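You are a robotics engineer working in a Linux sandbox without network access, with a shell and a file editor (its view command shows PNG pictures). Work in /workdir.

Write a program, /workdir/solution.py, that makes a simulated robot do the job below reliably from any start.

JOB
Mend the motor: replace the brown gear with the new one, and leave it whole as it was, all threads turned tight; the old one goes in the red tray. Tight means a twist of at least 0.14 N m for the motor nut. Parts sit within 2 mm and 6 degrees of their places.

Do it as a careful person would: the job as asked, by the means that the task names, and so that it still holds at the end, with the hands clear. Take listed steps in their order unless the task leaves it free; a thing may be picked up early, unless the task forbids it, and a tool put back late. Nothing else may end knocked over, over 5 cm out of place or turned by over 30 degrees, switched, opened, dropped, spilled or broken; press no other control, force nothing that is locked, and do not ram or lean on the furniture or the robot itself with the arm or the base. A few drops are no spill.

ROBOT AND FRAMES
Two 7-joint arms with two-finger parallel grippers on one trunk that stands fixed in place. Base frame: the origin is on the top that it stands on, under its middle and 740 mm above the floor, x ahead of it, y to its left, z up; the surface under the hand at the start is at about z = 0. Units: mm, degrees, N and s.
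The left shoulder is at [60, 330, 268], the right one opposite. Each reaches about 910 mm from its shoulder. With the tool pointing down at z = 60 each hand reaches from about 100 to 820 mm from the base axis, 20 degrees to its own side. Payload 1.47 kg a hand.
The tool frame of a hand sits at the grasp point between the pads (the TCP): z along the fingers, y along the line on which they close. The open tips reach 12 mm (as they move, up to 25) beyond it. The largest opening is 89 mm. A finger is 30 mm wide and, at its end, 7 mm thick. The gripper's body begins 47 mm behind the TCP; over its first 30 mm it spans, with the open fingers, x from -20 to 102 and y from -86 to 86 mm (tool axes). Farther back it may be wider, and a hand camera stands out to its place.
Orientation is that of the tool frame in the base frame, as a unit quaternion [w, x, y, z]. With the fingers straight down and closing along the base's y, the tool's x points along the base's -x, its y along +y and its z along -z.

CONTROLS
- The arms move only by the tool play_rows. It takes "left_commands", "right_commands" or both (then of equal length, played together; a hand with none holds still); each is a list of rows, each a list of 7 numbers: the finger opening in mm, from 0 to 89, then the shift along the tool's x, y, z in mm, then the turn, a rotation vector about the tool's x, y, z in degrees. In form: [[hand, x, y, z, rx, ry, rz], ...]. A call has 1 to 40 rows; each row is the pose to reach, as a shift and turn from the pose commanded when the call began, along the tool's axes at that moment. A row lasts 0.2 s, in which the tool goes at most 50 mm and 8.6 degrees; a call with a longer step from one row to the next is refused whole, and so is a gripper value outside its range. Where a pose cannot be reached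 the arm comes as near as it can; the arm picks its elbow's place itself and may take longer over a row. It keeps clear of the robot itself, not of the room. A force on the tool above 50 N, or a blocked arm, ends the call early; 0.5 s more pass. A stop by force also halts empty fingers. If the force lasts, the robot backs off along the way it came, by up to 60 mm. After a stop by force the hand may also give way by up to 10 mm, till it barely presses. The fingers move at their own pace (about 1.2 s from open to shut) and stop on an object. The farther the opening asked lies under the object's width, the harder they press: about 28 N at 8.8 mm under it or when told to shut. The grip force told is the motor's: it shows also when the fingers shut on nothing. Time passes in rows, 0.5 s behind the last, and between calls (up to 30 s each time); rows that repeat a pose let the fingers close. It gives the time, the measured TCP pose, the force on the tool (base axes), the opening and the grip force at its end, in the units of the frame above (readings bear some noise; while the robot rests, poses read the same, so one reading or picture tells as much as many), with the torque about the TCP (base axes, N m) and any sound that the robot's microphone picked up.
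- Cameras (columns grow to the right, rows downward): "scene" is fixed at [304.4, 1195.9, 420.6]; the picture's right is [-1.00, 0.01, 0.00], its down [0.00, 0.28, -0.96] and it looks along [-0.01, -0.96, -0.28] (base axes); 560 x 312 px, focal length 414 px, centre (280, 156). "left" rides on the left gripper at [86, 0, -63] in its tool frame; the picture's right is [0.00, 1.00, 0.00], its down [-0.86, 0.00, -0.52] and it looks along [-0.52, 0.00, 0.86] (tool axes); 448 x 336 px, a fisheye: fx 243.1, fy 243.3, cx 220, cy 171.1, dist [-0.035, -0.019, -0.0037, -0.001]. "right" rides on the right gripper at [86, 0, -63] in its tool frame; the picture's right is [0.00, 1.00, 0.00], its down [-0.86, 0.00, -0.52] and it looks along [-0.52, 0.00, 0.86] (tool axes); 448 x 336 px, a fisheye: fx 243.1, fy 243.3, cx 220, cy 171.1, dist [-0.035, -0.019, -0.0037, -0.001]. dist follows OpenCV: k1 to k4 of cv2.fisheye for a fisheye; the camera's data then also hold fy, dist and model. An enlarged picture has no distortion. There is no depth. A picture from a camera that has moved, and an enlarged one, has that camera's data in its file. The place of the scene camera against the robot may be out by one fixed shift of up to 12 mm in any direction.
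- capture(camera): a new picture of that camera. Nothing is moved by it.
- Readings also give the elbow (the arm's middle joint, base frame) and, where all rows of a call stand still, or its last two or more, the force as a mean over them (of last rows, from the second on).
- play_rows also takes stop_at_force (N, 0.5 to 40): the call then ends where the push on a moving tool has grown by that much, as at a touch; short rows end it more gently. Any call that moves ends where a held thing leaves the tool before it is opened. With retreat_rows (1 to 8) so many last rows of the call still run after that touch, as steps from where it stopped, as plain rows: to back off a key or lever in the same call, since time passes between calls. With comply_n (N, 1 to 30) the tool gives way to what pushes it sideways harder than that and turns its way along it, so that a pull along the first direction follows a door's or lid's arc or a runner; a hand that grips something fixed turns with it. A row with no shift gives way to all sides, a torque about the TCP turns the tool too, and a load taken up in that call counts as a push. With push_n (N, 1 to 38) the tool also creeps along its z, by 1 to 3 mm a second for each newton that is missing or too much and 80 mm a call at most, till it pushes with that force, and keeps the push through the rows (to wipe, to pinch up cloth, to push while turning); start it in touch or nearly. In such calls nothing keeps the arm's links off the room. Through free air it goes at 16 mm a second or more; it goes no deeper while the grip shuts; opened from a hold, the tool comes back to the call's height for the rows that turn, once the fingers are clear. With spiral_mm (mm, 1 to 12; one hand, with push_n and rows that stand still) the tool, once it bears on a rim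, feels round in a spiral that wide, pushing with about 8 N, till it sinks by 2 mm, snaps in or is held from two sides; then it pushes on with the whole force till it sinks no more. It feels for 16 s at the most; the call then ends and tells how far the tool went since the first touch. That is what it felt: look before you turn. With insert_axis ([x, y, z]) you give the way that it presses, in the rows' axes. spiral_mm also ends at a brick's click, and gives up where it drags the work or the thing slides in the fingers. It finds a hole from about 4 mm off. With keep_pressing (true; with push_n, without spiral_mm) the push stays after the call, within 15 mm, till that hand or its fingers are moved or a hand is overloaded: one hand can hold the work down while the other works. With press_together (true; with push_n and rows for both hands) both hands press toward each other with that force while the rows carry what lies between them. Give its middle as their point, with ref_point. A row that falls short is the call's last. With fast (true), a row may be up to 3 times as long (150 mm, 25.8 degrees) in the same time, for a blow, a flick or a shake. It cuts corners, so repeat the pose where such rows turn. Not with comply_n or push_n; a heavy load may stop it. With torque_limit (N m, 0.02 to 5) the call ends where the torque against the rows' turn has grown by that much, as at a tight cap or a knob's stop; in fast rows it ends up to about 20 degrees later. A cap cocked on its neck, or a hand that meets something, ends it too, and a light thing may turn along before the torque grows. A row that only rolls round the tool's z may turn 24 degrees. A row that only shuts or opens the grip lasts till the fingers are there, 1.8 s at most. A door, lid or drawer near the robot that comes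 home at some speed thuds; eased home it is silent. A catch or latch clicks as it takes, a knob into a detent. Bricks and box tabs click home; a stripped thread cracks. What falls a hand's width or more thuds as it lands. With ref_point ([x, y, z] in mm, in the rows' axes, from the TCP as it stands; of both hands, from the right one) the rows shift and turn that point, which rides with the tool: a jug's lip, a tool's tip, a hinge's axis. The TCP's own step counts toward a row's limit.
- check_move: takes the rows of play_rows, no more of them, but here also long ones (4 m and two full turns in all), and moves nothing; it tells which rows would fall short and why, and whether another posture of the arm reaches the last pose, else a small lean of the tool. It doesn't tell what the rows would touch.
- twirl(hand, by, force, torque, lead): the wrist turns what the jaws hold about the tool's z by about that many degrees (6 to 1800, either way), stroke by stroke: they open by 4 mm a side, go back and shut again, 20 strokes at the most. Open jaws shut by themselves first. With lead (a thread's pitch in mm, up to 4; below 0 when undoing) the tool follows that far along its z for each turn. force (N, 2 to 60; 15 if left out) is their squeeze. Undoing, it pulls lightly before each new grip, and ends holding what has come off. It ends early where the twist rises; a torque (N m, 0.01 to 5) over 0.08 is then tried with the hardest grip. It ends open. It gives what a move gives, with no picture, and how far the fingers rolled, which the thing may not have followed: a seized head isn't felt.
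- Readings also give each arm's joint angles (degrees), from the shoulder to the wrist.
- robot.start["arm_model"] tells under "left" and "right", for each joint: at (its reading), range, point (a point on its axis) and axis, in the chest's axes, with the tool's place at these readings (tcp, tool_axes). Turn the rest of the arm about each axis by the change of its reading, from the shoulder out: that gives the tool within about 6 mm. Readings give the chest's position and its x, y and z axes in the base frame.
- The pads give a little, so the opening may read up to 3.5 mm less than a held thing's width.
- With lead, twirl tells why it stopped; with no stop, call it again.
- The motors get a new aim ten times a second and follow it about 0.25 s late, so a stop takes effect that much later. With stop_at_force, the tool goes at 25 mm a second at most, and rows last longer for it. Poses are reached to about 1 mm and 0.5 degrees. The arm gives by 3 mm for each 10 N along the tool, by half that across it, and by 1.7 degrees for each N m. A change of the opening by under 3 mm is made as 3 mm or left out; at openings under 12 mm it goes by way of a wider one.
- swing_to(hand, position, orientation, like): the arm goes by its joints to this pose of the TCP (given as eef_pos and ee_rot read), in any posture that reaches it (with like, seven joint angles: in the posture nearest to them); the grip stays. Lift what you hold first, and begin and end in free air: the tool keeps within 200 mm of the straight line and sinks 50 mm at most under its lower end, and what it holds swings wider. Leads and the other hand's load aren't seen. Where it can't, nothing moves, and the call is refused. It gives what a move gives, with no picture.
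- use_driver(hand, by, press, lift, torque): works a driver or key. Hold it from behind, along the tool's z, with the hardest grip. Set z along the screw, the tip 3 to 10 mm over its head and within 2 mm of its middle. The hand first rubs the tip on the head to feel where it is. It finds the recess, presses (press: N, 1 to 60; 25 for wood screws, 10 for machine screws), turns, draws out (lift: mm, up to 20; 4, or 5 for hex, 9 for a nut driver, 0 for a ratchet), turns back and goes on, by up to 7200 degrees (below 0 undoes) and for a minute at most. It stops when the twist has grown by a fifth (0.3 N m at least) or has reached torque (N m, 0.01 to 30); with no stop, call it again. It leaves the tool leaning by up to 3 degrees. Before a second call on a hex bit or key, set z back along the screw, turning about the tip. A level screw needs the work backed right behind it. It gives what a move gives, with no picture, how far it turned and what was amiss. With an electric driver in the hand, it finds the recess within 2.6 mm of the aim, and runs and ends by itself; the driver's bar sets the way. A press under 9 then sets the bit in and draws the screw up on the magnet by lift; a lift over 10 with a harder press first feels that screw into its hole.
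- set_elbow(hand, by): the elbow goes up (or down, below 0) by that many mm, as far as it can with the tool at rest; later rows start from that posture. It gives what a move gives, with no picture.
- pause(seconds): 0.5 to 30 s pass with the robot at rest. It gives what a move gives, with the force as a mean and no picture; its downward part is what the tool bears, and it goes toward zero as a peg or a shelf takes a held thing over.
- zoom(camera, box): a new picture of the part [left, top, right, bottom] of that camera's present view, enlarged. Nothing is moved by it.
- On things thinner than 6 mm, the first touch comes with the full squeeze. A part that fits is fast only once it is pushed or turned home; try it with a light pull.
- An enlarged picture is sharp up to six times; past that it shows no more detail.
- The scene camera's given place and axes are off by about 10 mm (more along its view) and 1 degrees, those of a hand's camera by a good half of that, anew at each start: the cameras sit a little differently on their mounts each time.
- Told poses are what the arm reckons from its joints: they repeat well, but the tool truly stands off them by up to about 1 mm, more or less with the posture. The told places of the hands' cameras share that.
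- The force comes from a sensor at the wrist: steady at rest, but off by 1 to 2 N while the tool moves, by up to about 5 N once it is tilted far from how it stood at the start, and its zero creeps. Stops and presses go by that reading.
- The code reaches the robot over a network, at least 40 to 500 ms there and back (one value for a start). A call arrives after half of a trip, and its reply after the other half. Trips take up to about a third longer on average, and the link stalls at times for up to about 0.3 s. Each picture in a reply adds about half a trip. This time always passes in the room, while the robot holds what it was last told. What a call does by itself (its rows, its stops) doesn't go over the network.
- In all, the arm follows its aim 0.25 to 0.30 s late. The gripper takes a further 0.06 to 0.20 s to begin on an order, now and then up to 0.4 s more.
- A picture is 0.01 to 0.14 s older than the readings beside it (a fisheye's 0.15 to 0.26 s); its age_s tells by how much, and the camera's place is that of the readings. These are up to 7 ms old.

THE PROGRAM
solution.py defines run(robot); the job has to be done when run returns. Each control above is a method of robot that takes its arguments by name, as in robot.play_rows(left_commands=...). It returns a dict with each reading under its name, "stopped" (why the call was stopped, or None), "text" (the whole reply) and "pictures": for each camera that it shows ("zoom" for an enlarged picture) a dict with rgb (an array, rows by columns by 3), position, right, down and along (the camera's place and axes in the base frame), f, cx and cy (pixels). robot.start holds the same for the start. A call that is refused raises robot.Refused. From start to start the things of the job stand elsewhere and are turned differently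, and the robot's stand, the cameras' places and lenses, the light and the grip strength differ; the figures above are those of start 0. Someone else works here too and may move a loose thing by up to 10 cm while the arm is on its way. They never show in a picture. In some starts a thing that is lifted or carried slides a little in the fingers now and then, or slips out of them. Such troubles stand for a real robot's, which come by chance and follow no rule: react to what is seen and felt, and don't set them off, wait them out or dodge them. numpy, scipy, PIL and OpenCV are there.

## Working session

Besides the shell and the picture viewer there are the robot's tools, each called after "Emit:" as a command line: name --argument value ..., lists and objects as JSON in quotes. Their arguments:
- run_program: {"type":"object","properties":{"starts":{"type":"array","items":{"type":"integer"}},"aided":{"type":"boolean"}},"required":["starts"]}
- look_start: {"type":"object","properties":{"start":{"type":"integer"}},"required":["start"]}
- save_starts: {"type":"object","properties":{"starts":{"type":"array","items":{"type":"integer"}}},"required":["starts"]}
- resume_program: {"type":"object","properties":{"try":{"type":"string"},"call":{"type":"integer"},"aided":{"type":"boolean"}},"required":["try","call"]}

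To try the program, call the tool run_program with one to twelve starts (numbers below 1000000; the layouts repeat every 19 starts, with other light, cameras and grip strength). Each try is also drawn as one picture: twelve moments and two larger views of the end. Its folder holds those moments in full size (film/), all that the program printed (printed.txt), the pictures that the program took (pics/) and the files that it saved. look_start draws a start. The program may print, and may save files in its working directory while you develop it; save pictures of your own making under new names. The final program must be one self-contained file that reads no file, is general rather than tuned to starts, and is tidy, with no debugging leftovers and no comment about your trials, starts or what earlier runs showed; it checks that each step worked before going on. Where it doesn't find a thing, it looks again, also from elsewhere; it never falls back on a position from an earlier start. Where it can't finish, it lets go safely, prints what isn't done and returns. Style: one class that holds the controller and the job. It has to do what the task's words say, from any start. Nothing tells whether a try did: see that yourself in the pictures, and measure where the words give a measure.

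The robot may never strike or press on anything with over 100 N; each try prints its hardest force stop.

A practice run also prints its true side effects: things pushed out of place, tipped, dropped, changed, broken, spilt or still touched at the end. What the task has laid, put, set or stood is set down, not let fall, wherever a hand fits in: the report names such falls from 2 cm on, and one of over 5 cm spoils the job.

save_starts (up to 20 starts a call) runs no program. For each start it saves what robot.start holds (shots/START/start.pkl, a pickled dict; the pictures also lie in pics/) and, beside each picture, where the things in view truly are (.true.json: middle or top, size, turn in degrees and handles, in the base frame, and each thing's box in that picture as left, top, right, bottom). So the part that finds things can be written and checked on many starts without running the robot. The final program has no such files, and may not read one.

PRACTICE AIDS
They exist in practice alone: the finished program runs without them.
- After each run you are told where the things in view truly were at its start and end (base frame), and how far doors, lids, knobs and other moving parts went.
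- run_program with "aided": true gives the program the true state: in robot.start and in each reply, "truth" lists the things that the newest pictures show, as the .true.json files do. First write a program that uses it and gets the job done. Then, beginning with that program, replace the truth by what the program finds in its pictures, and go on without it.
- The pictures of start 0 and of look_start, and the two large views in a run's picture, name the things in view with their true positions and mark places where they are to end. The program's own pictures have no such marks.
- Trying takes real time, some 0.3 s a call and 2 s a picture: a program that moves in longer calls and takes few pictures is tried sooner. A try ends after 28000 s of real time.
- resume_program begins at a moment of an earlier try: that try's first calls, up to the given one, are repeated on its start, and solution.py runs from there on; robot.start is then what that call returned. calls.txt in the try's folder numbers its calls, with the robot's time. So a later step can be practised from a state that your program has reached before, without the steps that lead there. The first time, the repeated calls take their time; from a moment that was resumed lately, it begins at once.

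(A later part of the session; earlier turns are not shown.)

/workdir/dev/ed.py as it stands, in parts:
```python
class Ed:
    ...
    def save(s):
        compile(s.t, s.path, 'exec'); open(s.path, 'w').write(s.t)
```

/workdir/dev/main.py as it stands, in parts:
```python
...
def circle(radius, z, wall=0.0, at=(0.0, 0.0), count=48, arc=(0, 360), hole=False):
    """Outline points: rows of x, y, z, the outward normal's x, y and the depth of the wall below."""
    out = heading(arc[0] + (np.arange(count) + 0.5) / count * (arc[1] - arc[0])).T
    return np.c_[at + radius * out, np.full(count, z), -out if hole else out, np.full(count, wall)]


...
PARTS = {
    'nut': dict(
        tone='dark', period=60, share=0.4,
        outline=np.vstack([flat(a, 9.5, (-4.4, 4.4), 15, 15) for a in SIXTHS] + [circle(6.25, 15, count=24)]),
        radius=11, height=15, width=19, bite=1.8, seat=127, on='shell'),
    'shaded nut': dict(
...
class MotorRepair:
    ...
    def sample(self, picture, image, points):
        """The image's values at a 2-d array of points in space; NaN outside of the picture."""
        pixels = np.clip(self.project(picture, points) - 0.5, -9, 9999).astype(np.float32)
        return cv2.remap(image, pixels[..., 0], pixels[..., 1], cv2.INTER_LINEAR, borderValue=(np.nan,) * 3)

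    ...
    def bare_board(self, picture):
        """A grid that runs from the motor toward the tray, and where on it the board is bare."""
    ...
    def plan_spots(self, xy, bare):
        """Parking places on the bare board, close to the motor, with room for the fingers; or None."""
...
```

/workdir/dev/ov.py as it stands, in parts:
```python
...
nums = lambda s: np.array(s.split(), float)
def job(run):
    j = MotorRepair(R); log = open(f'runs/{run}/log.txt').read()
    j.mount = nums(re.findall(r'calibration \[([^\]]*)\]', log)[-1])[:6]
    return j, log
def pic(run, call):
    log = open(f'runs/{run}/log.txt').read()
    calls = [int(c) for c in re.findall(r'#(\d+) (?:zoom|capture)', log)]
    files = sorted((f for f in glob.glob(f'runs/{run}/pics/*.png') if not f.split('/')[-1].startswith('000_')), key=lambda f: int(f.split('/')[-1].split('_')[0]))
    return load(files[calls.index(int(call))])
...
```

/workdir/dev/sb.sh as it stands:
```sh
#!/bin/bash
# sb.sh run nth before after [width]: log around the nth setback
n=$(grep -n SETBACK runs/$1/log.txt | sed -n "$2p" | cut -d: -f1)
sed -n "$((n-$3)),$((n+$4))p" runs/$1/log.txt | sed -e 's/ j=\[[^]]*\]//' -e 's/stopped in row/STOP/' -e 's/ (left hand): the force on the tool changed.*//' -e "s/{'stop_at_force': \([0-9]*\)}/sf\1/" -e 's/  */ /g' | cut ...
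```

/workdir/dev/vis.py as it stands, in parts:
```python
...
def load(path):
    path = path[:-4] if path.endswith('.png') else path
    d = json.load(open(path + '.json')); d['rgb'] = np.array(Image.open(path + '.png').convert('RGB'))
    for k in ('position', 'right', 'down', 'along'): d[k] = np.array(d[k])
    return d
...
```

View /tmp/m.png

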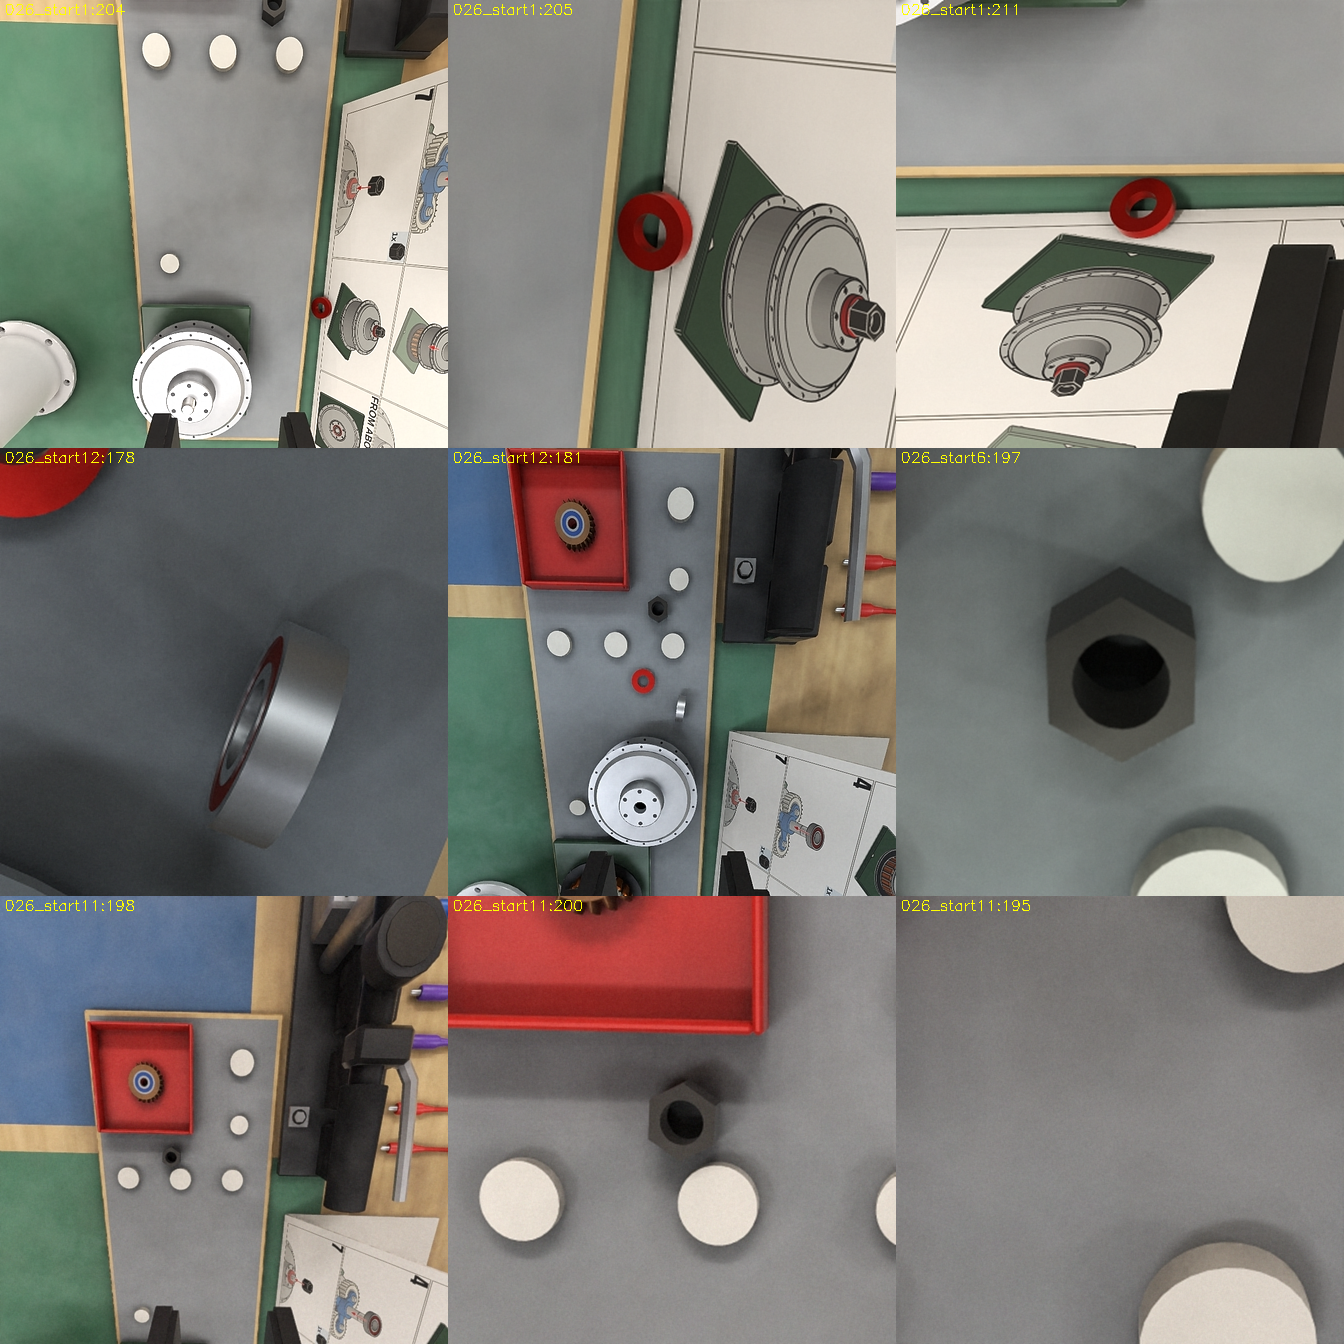

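```bash
cd /workdir && for s in 8 9 10; do dev/sb.sh 026_start$s 1 5 9 190 | grep -v "^ fit" | grep -E "left the tool|SETBACK|zoom .|w=[0-9.]+ $" | head -7; echo; done; ls runs/026_start12/pics | sed -n 120,126p; grep -n "#18[2-9]\|#19[0-9]\|#20[0-9]" -A2 runs/026_start12/log.txt | grep -E "leaflet|play|share=(0.[6-9]|1)" | cut -c1-170 | head -12; python3 - <<'EOF'
import json,glob
fs=sorted(glob.glob('/workdir/shots/0/pics/*true.json')); print(fs)
d=json.load(open(fs[0])); print([o for o in (d if isinstance(d,list) else d['things'])][:2])
EOF
```

```text
#118 t=276.4 play sf5 p=[416.1, 426.5, 46.6] y=135.1 F=[-0.3, 0.2, -0.1] Mz=0.0 w=50.0 
#119 t=278.1 play p=[416.0, 426.5, 46.6] y=135.1 F=[0.0, 0.4, 0.1] Mz=0.0 w=38.0 
#120 t=279.8 play p=[415.5, 425.9, 179.9] y=135.1 F=[-0.1, 0.1, -0.8] Mz=0.01 w=0.0 STOP 6 (left hand): the held thing left the tool; the commanded pose is now the measured one
#121 t=281.1 paus {'seconds': 0.5} p=[416.0, 426.0, 179.7] y=135.1 F=[-0.3, 0.1, -0.4] Mz=0.01 w=0.0 
#122 t=282.6 play p=[416.0, 426.0, 179.6] y=135.1 F=[-0.1, 0.1, -0.4] Mz=0.01 w=47.2 
 SETBACK the new gear slipped out of the fingers
#123 t=283.6 play p=[416.0, 426.0, 179.7] y=135.1 F=[-0.2, 0.1, -0.4] Mz=0.01 w=47.2 

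#92 t=218.9 play p=[227.2, 190.9, 119.6] y=-111.1 F=[0.0, 0.5, 0.0] Mz=0.01 w=20.4 
#93 t=221.8 play sf14 p=[227.2, 191.5, 173.4] y=-111.1 F=[0.0, 0.5, -0.7] Mz=0.0 w=20.4 
#94 t=224.4 play p=[381.7, 352.4, 157.6] y=-111.1 F=[-0.3, -0.1, -0.2] Mz=0.02 w=0.0 heard: thud | STOP 11 (left hand): the held thing left the tool; the commanded pose is now the measured o
#95 t=225.5 paus {'seconds': 0.5} p=[381.8, 352.4, 157.6] y=-111.1 F=[-0.1, 0.0, -0.3] Mz=0.0 w=0.0 
#96 t=226.9 play p=[381.7, 352.5, 157.6] y=-111.1 F=[-0.1, -0.1, -0.3] Mz=0.01 w=28.8 
 SETBACK the retainer slipped out of the fingers
#97 t=228.2 play p=[381.2, 352.3, 177.3] y=-111.1 F=[-0.1, 0.4, -0.6] Mz=0.0 w=28.8 

#191 t=389.1 play sf5 p=[512.9, 373.9, 39.5] y=-133.8 F=[0.3, -0.2, 0.0] Mz=0.02 w=29.3 
#192 t=390.3 play p=[512.9, 374.3, 39.4] y=-133.7 F=[0.1, -0.2, 0.1] Mz=0.01 w=18.8 
#193 t=391.9 play p=[513.1, 374.9, 154.2] y=-133.7 F=[0.0, -0.1, 0.1] Mz=0.01 w=0.0 STOP 5 (left hand): the held thing left the tool; the commanded pose is now the measured one
#194 t=392.9 paus {'seconds': 0.5} p=[513.1, 375.0, 153.9] y=-133.7 F=[-0.2, 0.0, 0.0] Mz=0.01 w=0.0 
#195 t=394.3 play p=[513.0, 374.9, 153.9] y=-133.7 F=[-0.1, -0.1, -0.1] Mz=0.0 w=28.0 
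 SETBACK the nut slipped out of the fingers
#196 t=395.5 play p=[513.2, 374.8, 174.1] y=-133.7 F=[-0.2, 0.1, 0.0] Mz=0.02 w=28.0 

240_zoom.png
241_zoom.json
241_zoom.png
242_zoom.json
242_zoom.png
243_zoom.json
243_zoom.png
263:#185 t=371.4 play  p=[420.1, 310.1, 399.9] y=-45.1 F=[-0.2, -0.3, 0.6] Mz=0.0 w=36.0 j=[-31, -10, 38, 96, -7, 107, 139] 
289:#199 t=379.5 play  p=[329.8, 249.9, 399.9] y=-134.9 F=[0.3, -0.1, 0.5] Mz=0.02 w=36.0 j=[0, -44, 17, 126, -1, 89, 58] 
['/workdir/shots/0/pics/000_left.true.json', '/workdir/shots/0/pics/000_right.true.json', '/workdir/shots/0/pics/000_scene.true.json']
[{'name': 'gear', 'centre': [416.0, 496.0, 26.0], 'size': [38.0, 38.0, 12.0], 'yaw': -135.0, 'tilt': 0, 'foot_top_z': [20.0, 32.0], 'box': [197, 112, 217, 133]}, {'name': 'motor shell', 'centre': [227.0, 261.0, 83.0], 'size': [120.0, 117.0, 78.0], 'yaw': -135.0, 'tilt': 0, 'foot_top_z': [44.0, 122.0], 'box': [34, -5, 119, 84]}]
```

```bash
cd /workdir && grep -h "proud" runs/026_start*/log.txt | awk '{k=$2; v=$NF; if(k=="new"){k="gear"}; a[k]=a[k]" "v} END{for(k in a) print k, a[k]}'; grep -h "twists" runs/026_start*/log.txt | cut -c1-140; grep -h "lowered" runs/026_start*/log.txt | awk '{printf "%s ", $2}'; echo; grep -h "search shell\|search new" runs/026_start*/log.txt | cut -c1-120 | head -30
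```

```text
nut  -0.07 -0.27 0.13 -0.17 0.03 0.03 -0.27 0.13 -0.27
washer  -0.17 0.13 0.23 0.03 0.33 0.03 -0.47 -0.17 0.23 -0.07
gear  0.38 -0.22 0.18 -0.52 0.18 0.38 0.08 0.48 -0.32 -0.12 0.18 0.08
retainer  0.03 -0.17 0.43 1.53 -0.07 0.33 1.03 0.13 0.23 -0.27 -0.17 0.23 0.03
shell  -0.02 -0.22 -0.12 0.18 0.18 -0.02 0.38 -0.62 -0.22 -0.12 -0.12
bearing  0.13 0.13 0.03 0.23 0.13 0.33 0.43 -0.47 -0.07 0.33 -0.07
    twists [0.21 0.27 0.35] 0.0
    twists [0.27 0.3  0.32] 0.0
    twists [0.24 0.24 0.38] 0.4
    twists [0.22 0.18 0.3  0.39] 0.4
    twists [0.21 0.25 0.3  0.39] 0.0
    twists [0.2  0.25 0.33 0.32] 0.5
    twists [0.19 0.26 0.35] 0.3
    twists [0.22 0.2  0.27 0.33] 0.0
    twists [0.2  0.17 0.3  0.38] 0.0
0.3 0.0 0.1 -0.2 0.0 -0.1 -0.1 0.1 0.1 -0.3 -0.2 0.0 -0.5 -0.5 16.5 0.2 -0.46 0.0 12.4 0.0 -0.1 -0.2 -0.2 12.1 0.0 0.2 -0.2 -0.2 0.1 -0.2 -0.1 -0.2 12.0 -0.5 0.73 -0.2 -0.1 12.04 -2.66 0.0 -0.1 -0.1 0.1 0.9 0.1 0.43 -0.1 0.0 -1.02 23.4 -3.4 -0.3 
    search shell [250. 230.] [  0.85 223.   186.8   44.  ] [  0.47 235.6  199.4   44.  ] [  0.41 218.8  204.2   44.  ] [
    search new gear [502.2 478.9] [  0.82 414.6  424.3   20.  ] [  0.2 508.2 554.5  20. ] [  0.18 618.   464.5   20.  ] 
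    search shell [250. 230.] [  0.59 227.2  188.    44.  ] [  0.34 239.2  200.    44.  ] [  0.31 222.4  204.8   44.  ] [
    search new gear [502.9 477.5] [  0.61 414.7  424.7   20.  ] [  0.2 507.7 556.1  20. ] [  0.18 618.7  466.1   20.  ] 
    search shell [250. 230.] [  0.72 230.8  192.8   44.  ] [  0.39 242.8  204.8   44.  ] [  0.33 226.   209.6   44.  ] [
    search new gear [502.8 477.7] [  0.62 416.4  425.5   20.  ] [  0.2 509.4 556.3  20. ] [  0.17 619.8  466.3   20.  ] 
    search shell [250. 230.] [  0.73 227.8  262.4   44.  ] [  0.4 290.8 102.8  44. ] [  0.37 244.6  258.2   44.  ] [  0.
    search new gear [501.  548.8] [  0.91 414.   496.    20.  ] [  0.21 507.6  626.8   20.  ] [  0.18 618.6  536.2   20.
    search shell [250. 230.] [  0.67 220.6  192.8   44.  ] [  0.38 232.6  205.4   44.  ] [  0.33 215.8  210.2   44.  ] [
    search new gear [503.8 477.9] [  0.56 415.6  425.1   20.  ] [  0.19 508.6  555.3   20.  ] [  0.17 619.   465.3   20.
    search shell [250. 230.] [  0.81 231.4  192.8   44.  ] [  0.42 243.4  204.8   44.  ] [  0.41 227.2  209.6   44.  ] [
    search new gear [504.1 480.4] [  0.65 415.9  425.8   20.  ] [  0.2 508.9 557.2  20. ] [  0.17 619.9  467.2   20.  ] 
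    search shell [250. 230.] [  0.9 236.2 195.2  44. ] [  0.47 248.2  207.2   44.  ] [  0.43 223.6  183.2   44.  ] [  0.
    search new gear [502.8 477.7] [  0.83 415.2  425.5   20.  ] [  0.2 507.6 556.3  20. ] [  0.17 618.   466.9   20.  ] 
    search shell [250. 230.] [  0.61 269.2  295.4   44.  ] [  0.42 269.8  329.    44.  ] [  0.36 361.6  172.4   44.  ] [
    search new gear [540.7 585.8] [  0.49 451.9  531.2   20.  ] [  0.2 544.9 662.6  20. ] [  0.17 656.5  572.    20.  ] 
    search shell [250. 230.] [  0.3 259.6 302.6  44. ] [  0.28 259.6  336.2   44.  ] [  0.25 358.6  113.    44.  ] [  0.
    search new gear [539.1 586.5] [  0.27 450.9  530.1   20.  ] [  0.18 543.9  660.9   20.  ] [  0.17 654.9  571.5   20.
    search new gear [250. 230.] [  0.07 238.   284.6   20.  ] [  0.06 166.   268.4   20.  ] [  0.06 237.4  293.6   20.  
    search new gear [470. 450.] [  0.75 453.2  534.    20.  ] [  0.13 443.6  545.4   20.  ] [  0.12 475.4  579.    20.  
    search shell [250. 230.] [  0.79 263.8  293.6   44.  ] [  0.41 263.2  327.8   44.  ] [  0.36 253.   269.6   44.  ] [
    search new gear [535.6 582.4] [  0.87 449.8  530.8   20.  ] [  0.21 542.2  661.6   20.  ] [  0.18 653.2  572.2   20.
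    search shell [250. 230.] [  0.54 221.2  195.2   44.  ] [  0.31 233.2  207.2   44.  ] [  0.28 226.6  236.    44.  ] [
    search new gear [504.2 479.9] [  0.49 416.6  426.5   20.  ] [  0.19 509.6  556.7   20.  ] [  0.17 620.   466.7   20.
    search shell [250. 230.] [  0.47 220.   189.2   44.  ] [  0.29 232.6  201.2   44.  ] [  0.25 373.6  129.8   44.  ] [
    search new gear [503.  479.4] [  0.43 415.4  426.    20.  ] [  0.2 508.4 556.2  20. ] [  0.17 619.4  466.2   20.  ] 
```

```bash
cd /workdir && cat > dev/t6.py <<'EOF'
import sys; sys.path.insert(0, 'dev')
from ov import *
tiles = []
for run in sys.argv[2:]:
    j, log = job(run)
    call, motor, tray, home = re.findall(r'#(\d+) capture[^\n]*\n    survey \[([^\]]*)\] \[([^\]]*)\] (\S+)', log)[0]
    j.motor, j.tray, j.home = nums(motor), nums(tray), float(home)
    p = pic(run, call); xy, bare = j.bare_board(p); spots = j.plan_spots(xy, bare)
    im = np.nan_to_num(j.sample(p, p['rgb'].astype(np.float32), np.dstack([xy, np.full(bare.shape, 12.)]))).astype(np.uint8)
    im[bare, 1] = np.minimum(im[bare, 1].astype(int) + 50, 255)
    im = cv2.resize(im, None, fx=2, fy=2)
    for n, s in (spots or {}).items():
        i = np.unravel_index(np.linalg.norm(xy - s[:2], axis=2).argmin(), bare.shape)
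        cv2.circle(im, (2 * int(i[1]), 2 * int(i[0])), int(PARTS[n]['radius']), (255, 255, 0), 1); cv2.putText(im, n[0], (2 * int(i[1]) - 4, 2 * int(i[0]) + 4), 0, .5, (255, 0, 0))
    tiles.append(im[110:450])
tiles += [tiles[0] * 0] * (len(tiles) % 2)
Image.fromarray(np.vstack([np.hstack(tiles[i:i + 2]) for i in range(0, len(tiles), 2)])).save(sys.argv[1])
EOF
rm -f /tmp/m.png; python3 dev/t6.py /tmp/m.png 026_start6 026_start1 026_start12 025_start5 && ls /tmp/m.png
```

```text
/tmp/m.png
```

View /tmp/m.png

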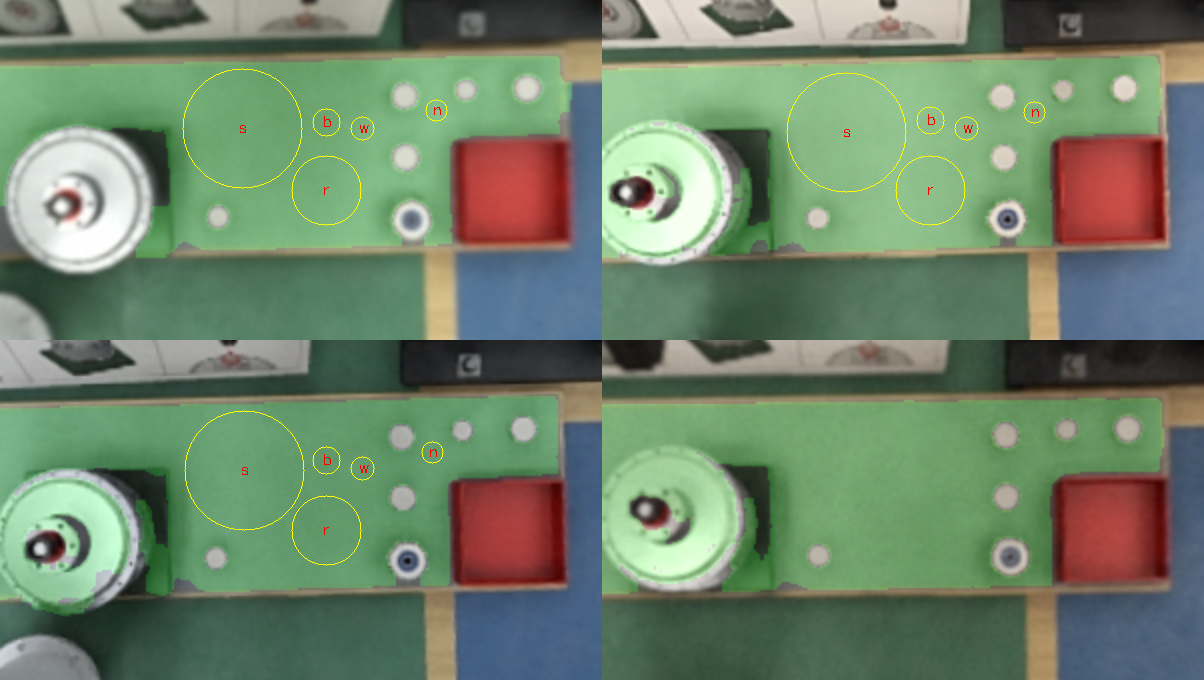

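```bash
cd /workdir; grep -n "leaflet" runs/026_start12/log.txt | grep -o "^[0-9]*:#[0-9]* \|leaflet \[[^]]*\] y[-0-9.]*" | paste - - | head; awk '/^#17[89]/{f=1} f' runs/026_start12/log.txt | grep -E "swin|play|SETB" | grep -v "p=\[\(419\|420\|329\|330\|449\|450\|299\|300\).*play" | sed -e 's/F=.*w=/w=/' | cut -c1-170 | head -24
```

```text
4:#4 	leaflet [400.0, 86.0, 133.0] y-136.0
363:#239 	leaflet [436.0, 29.0, 133.0] y-148.0
410:#265 	leaflet [458.0, -29.0, 133.0] y-160.0
415:#268 	leaflet [458.0, -30.0, 133.0] y-160.0
#179 t=365.7 swin {'position': [431.59788316623053, 339.12190258329053, 340.0]} p=[431.8, 339.3, 340.7] y=-133.6 w=36.0 j=[-28, -30, 24, 126, 6, 74, 39] 
#180 t=366.6 play  p=[431.8, 339.4, 339.9] y=-133.7 w=36.0 j=[-28, -30, 24, 126, 6, 74, 39] 
#184 t=370.5 swin {'position': [420.0, 310.0, 400.0]} p=[420.1, 310.2, 399.8] y=-45.0 w=36.0 j=[-31, -10, 38, 96, -7, 107, 139] 
#185 t=371.4 play  p=[420.1, 310.1, 399.9] y=-45.1 w=36.0 j=[-31, -10, 38, 96, -7, 107, 139] 
#198 t=378.6 swin {'position': [330.0, 250.0, 400.0]} p=[329.6, 250.0, 399.8] y=-135.1 w=36.0 j=[0, -44, 17, 126, -1, 89, 58] 
#199 t=379.5 play  p=[329.8, 249.9, 399.9] y=-134.9 w=36.0 j=[0, -44, 17, 126, -1, 89, 58] 
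#212 t=386.5 swin {'position': [450.0, 450.0, 380.0]} p=[449.8, 449.1, 380.3] y=-135.0 w=36.0 j=[-28, -24, 12, 119, -2, 72, 29] 
#213 t=388.2 play  p=[450.4, 450.2, 379.9] y=-135.1 w=36.0 j=[-28, -24, 11, 119, -2, 72, 29] 
#226 t=395.4 swin {'position': [300.0, 430.0, 400.0]} p=[300.1, 429.9, 399.5] y=-44.9 w=36.0 j=[-51, -38, 28, 118, -3, 102, 105] 
#227 t=396.3 play  p=[300.4, 430.0, 399.5] y=-45.1 w=36.0 j=[-51, -38, 28, 118, -3, 102, 105] 
#238 t=403.7 play  p=[495.7, 132.2, 138.5] y=-118.8 w=36.3 j=[-29, 14, 55, 123, -14, 50, 96] 
#240 t=406.1 swin {'position': [300.0, 430.0, 400.0]} p=[299.5, 430.4, 399.9] y=-45.0 w=36.0 j=[-51, -38, 28, 118, -3, 102, 105] 
#241 t=407.0 play  p=[299.8, 430.3, 399.8] y=-45.0 w=36.0 j=[-51, -38, 28, 118, -3, 102, 105] 
    SETBACK the bearing was not found
#245 t=412.3 play  p=[445.6, 343.8, 124.6] y=-118.6 w=36.0 j=[-28, -8, 26, 143, 5, 44, 56] 
#247 t=414.1 swin {'position': [431.59788316623053, 339.12190258329053, 340.0]} p=[431.9, 339.2, 340.3] y=-133.5 w=36.0 j=[-29, -30, 25, 126, 6, 74, 39] 
#248 t=415.0 play  p=[431.8, 339.1, 340.0] y=-133.5 w=36.0 j=[-29, -30, 25, 126, 6, 74, 39] 
#252 t=418.9 swin {'position': [420.0, 310.0, 400.0]} p=[420.1, 310.2, 399.9] y=-44.9 w=36.0 j=[-32, -10, 38, 96, -7, 107, 139] 
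#253 t=419.8 play  p=[420.1, 310.2, 399.7] y=-45.2 w=36.0 j=[-32, -10, 38, 96, -7, 107, 139] 
#264 t=427.0 play  p=[543.1, 66.2, 138.6] y=-118.8 w=36.0 j=[-10, 27, 44, 105, -22, 57, 105] 
#266 t=429.2 swin {'position': [420.0, 310.0, 400.0]} p=[419.6, 310.3, 400.2] y=-44.9 w=36.0 j=[-38, -11, 43, 96, -6, 107, 138] 
#267 t=430.1 play  p=[419.7, 309.9, 399.9] y=-45.0 w=36.0 j=[-38, -11, 43, 96, -6, 107, 138] 
#271 t=434.1 swin {'position': [330.0, 250.0, 400.0]} p=[330.5, 250.5, 399.9] y=-135.0 w=36.0 j=[-1, -44, 17, 126, -1, 88, 57] 
#272 t=435.0 play  p=[330.7, 250.4, 399.9] y=-134.9 w=36.0 j=[-1, -44, 17, 126, -1, 88, 58] 
```

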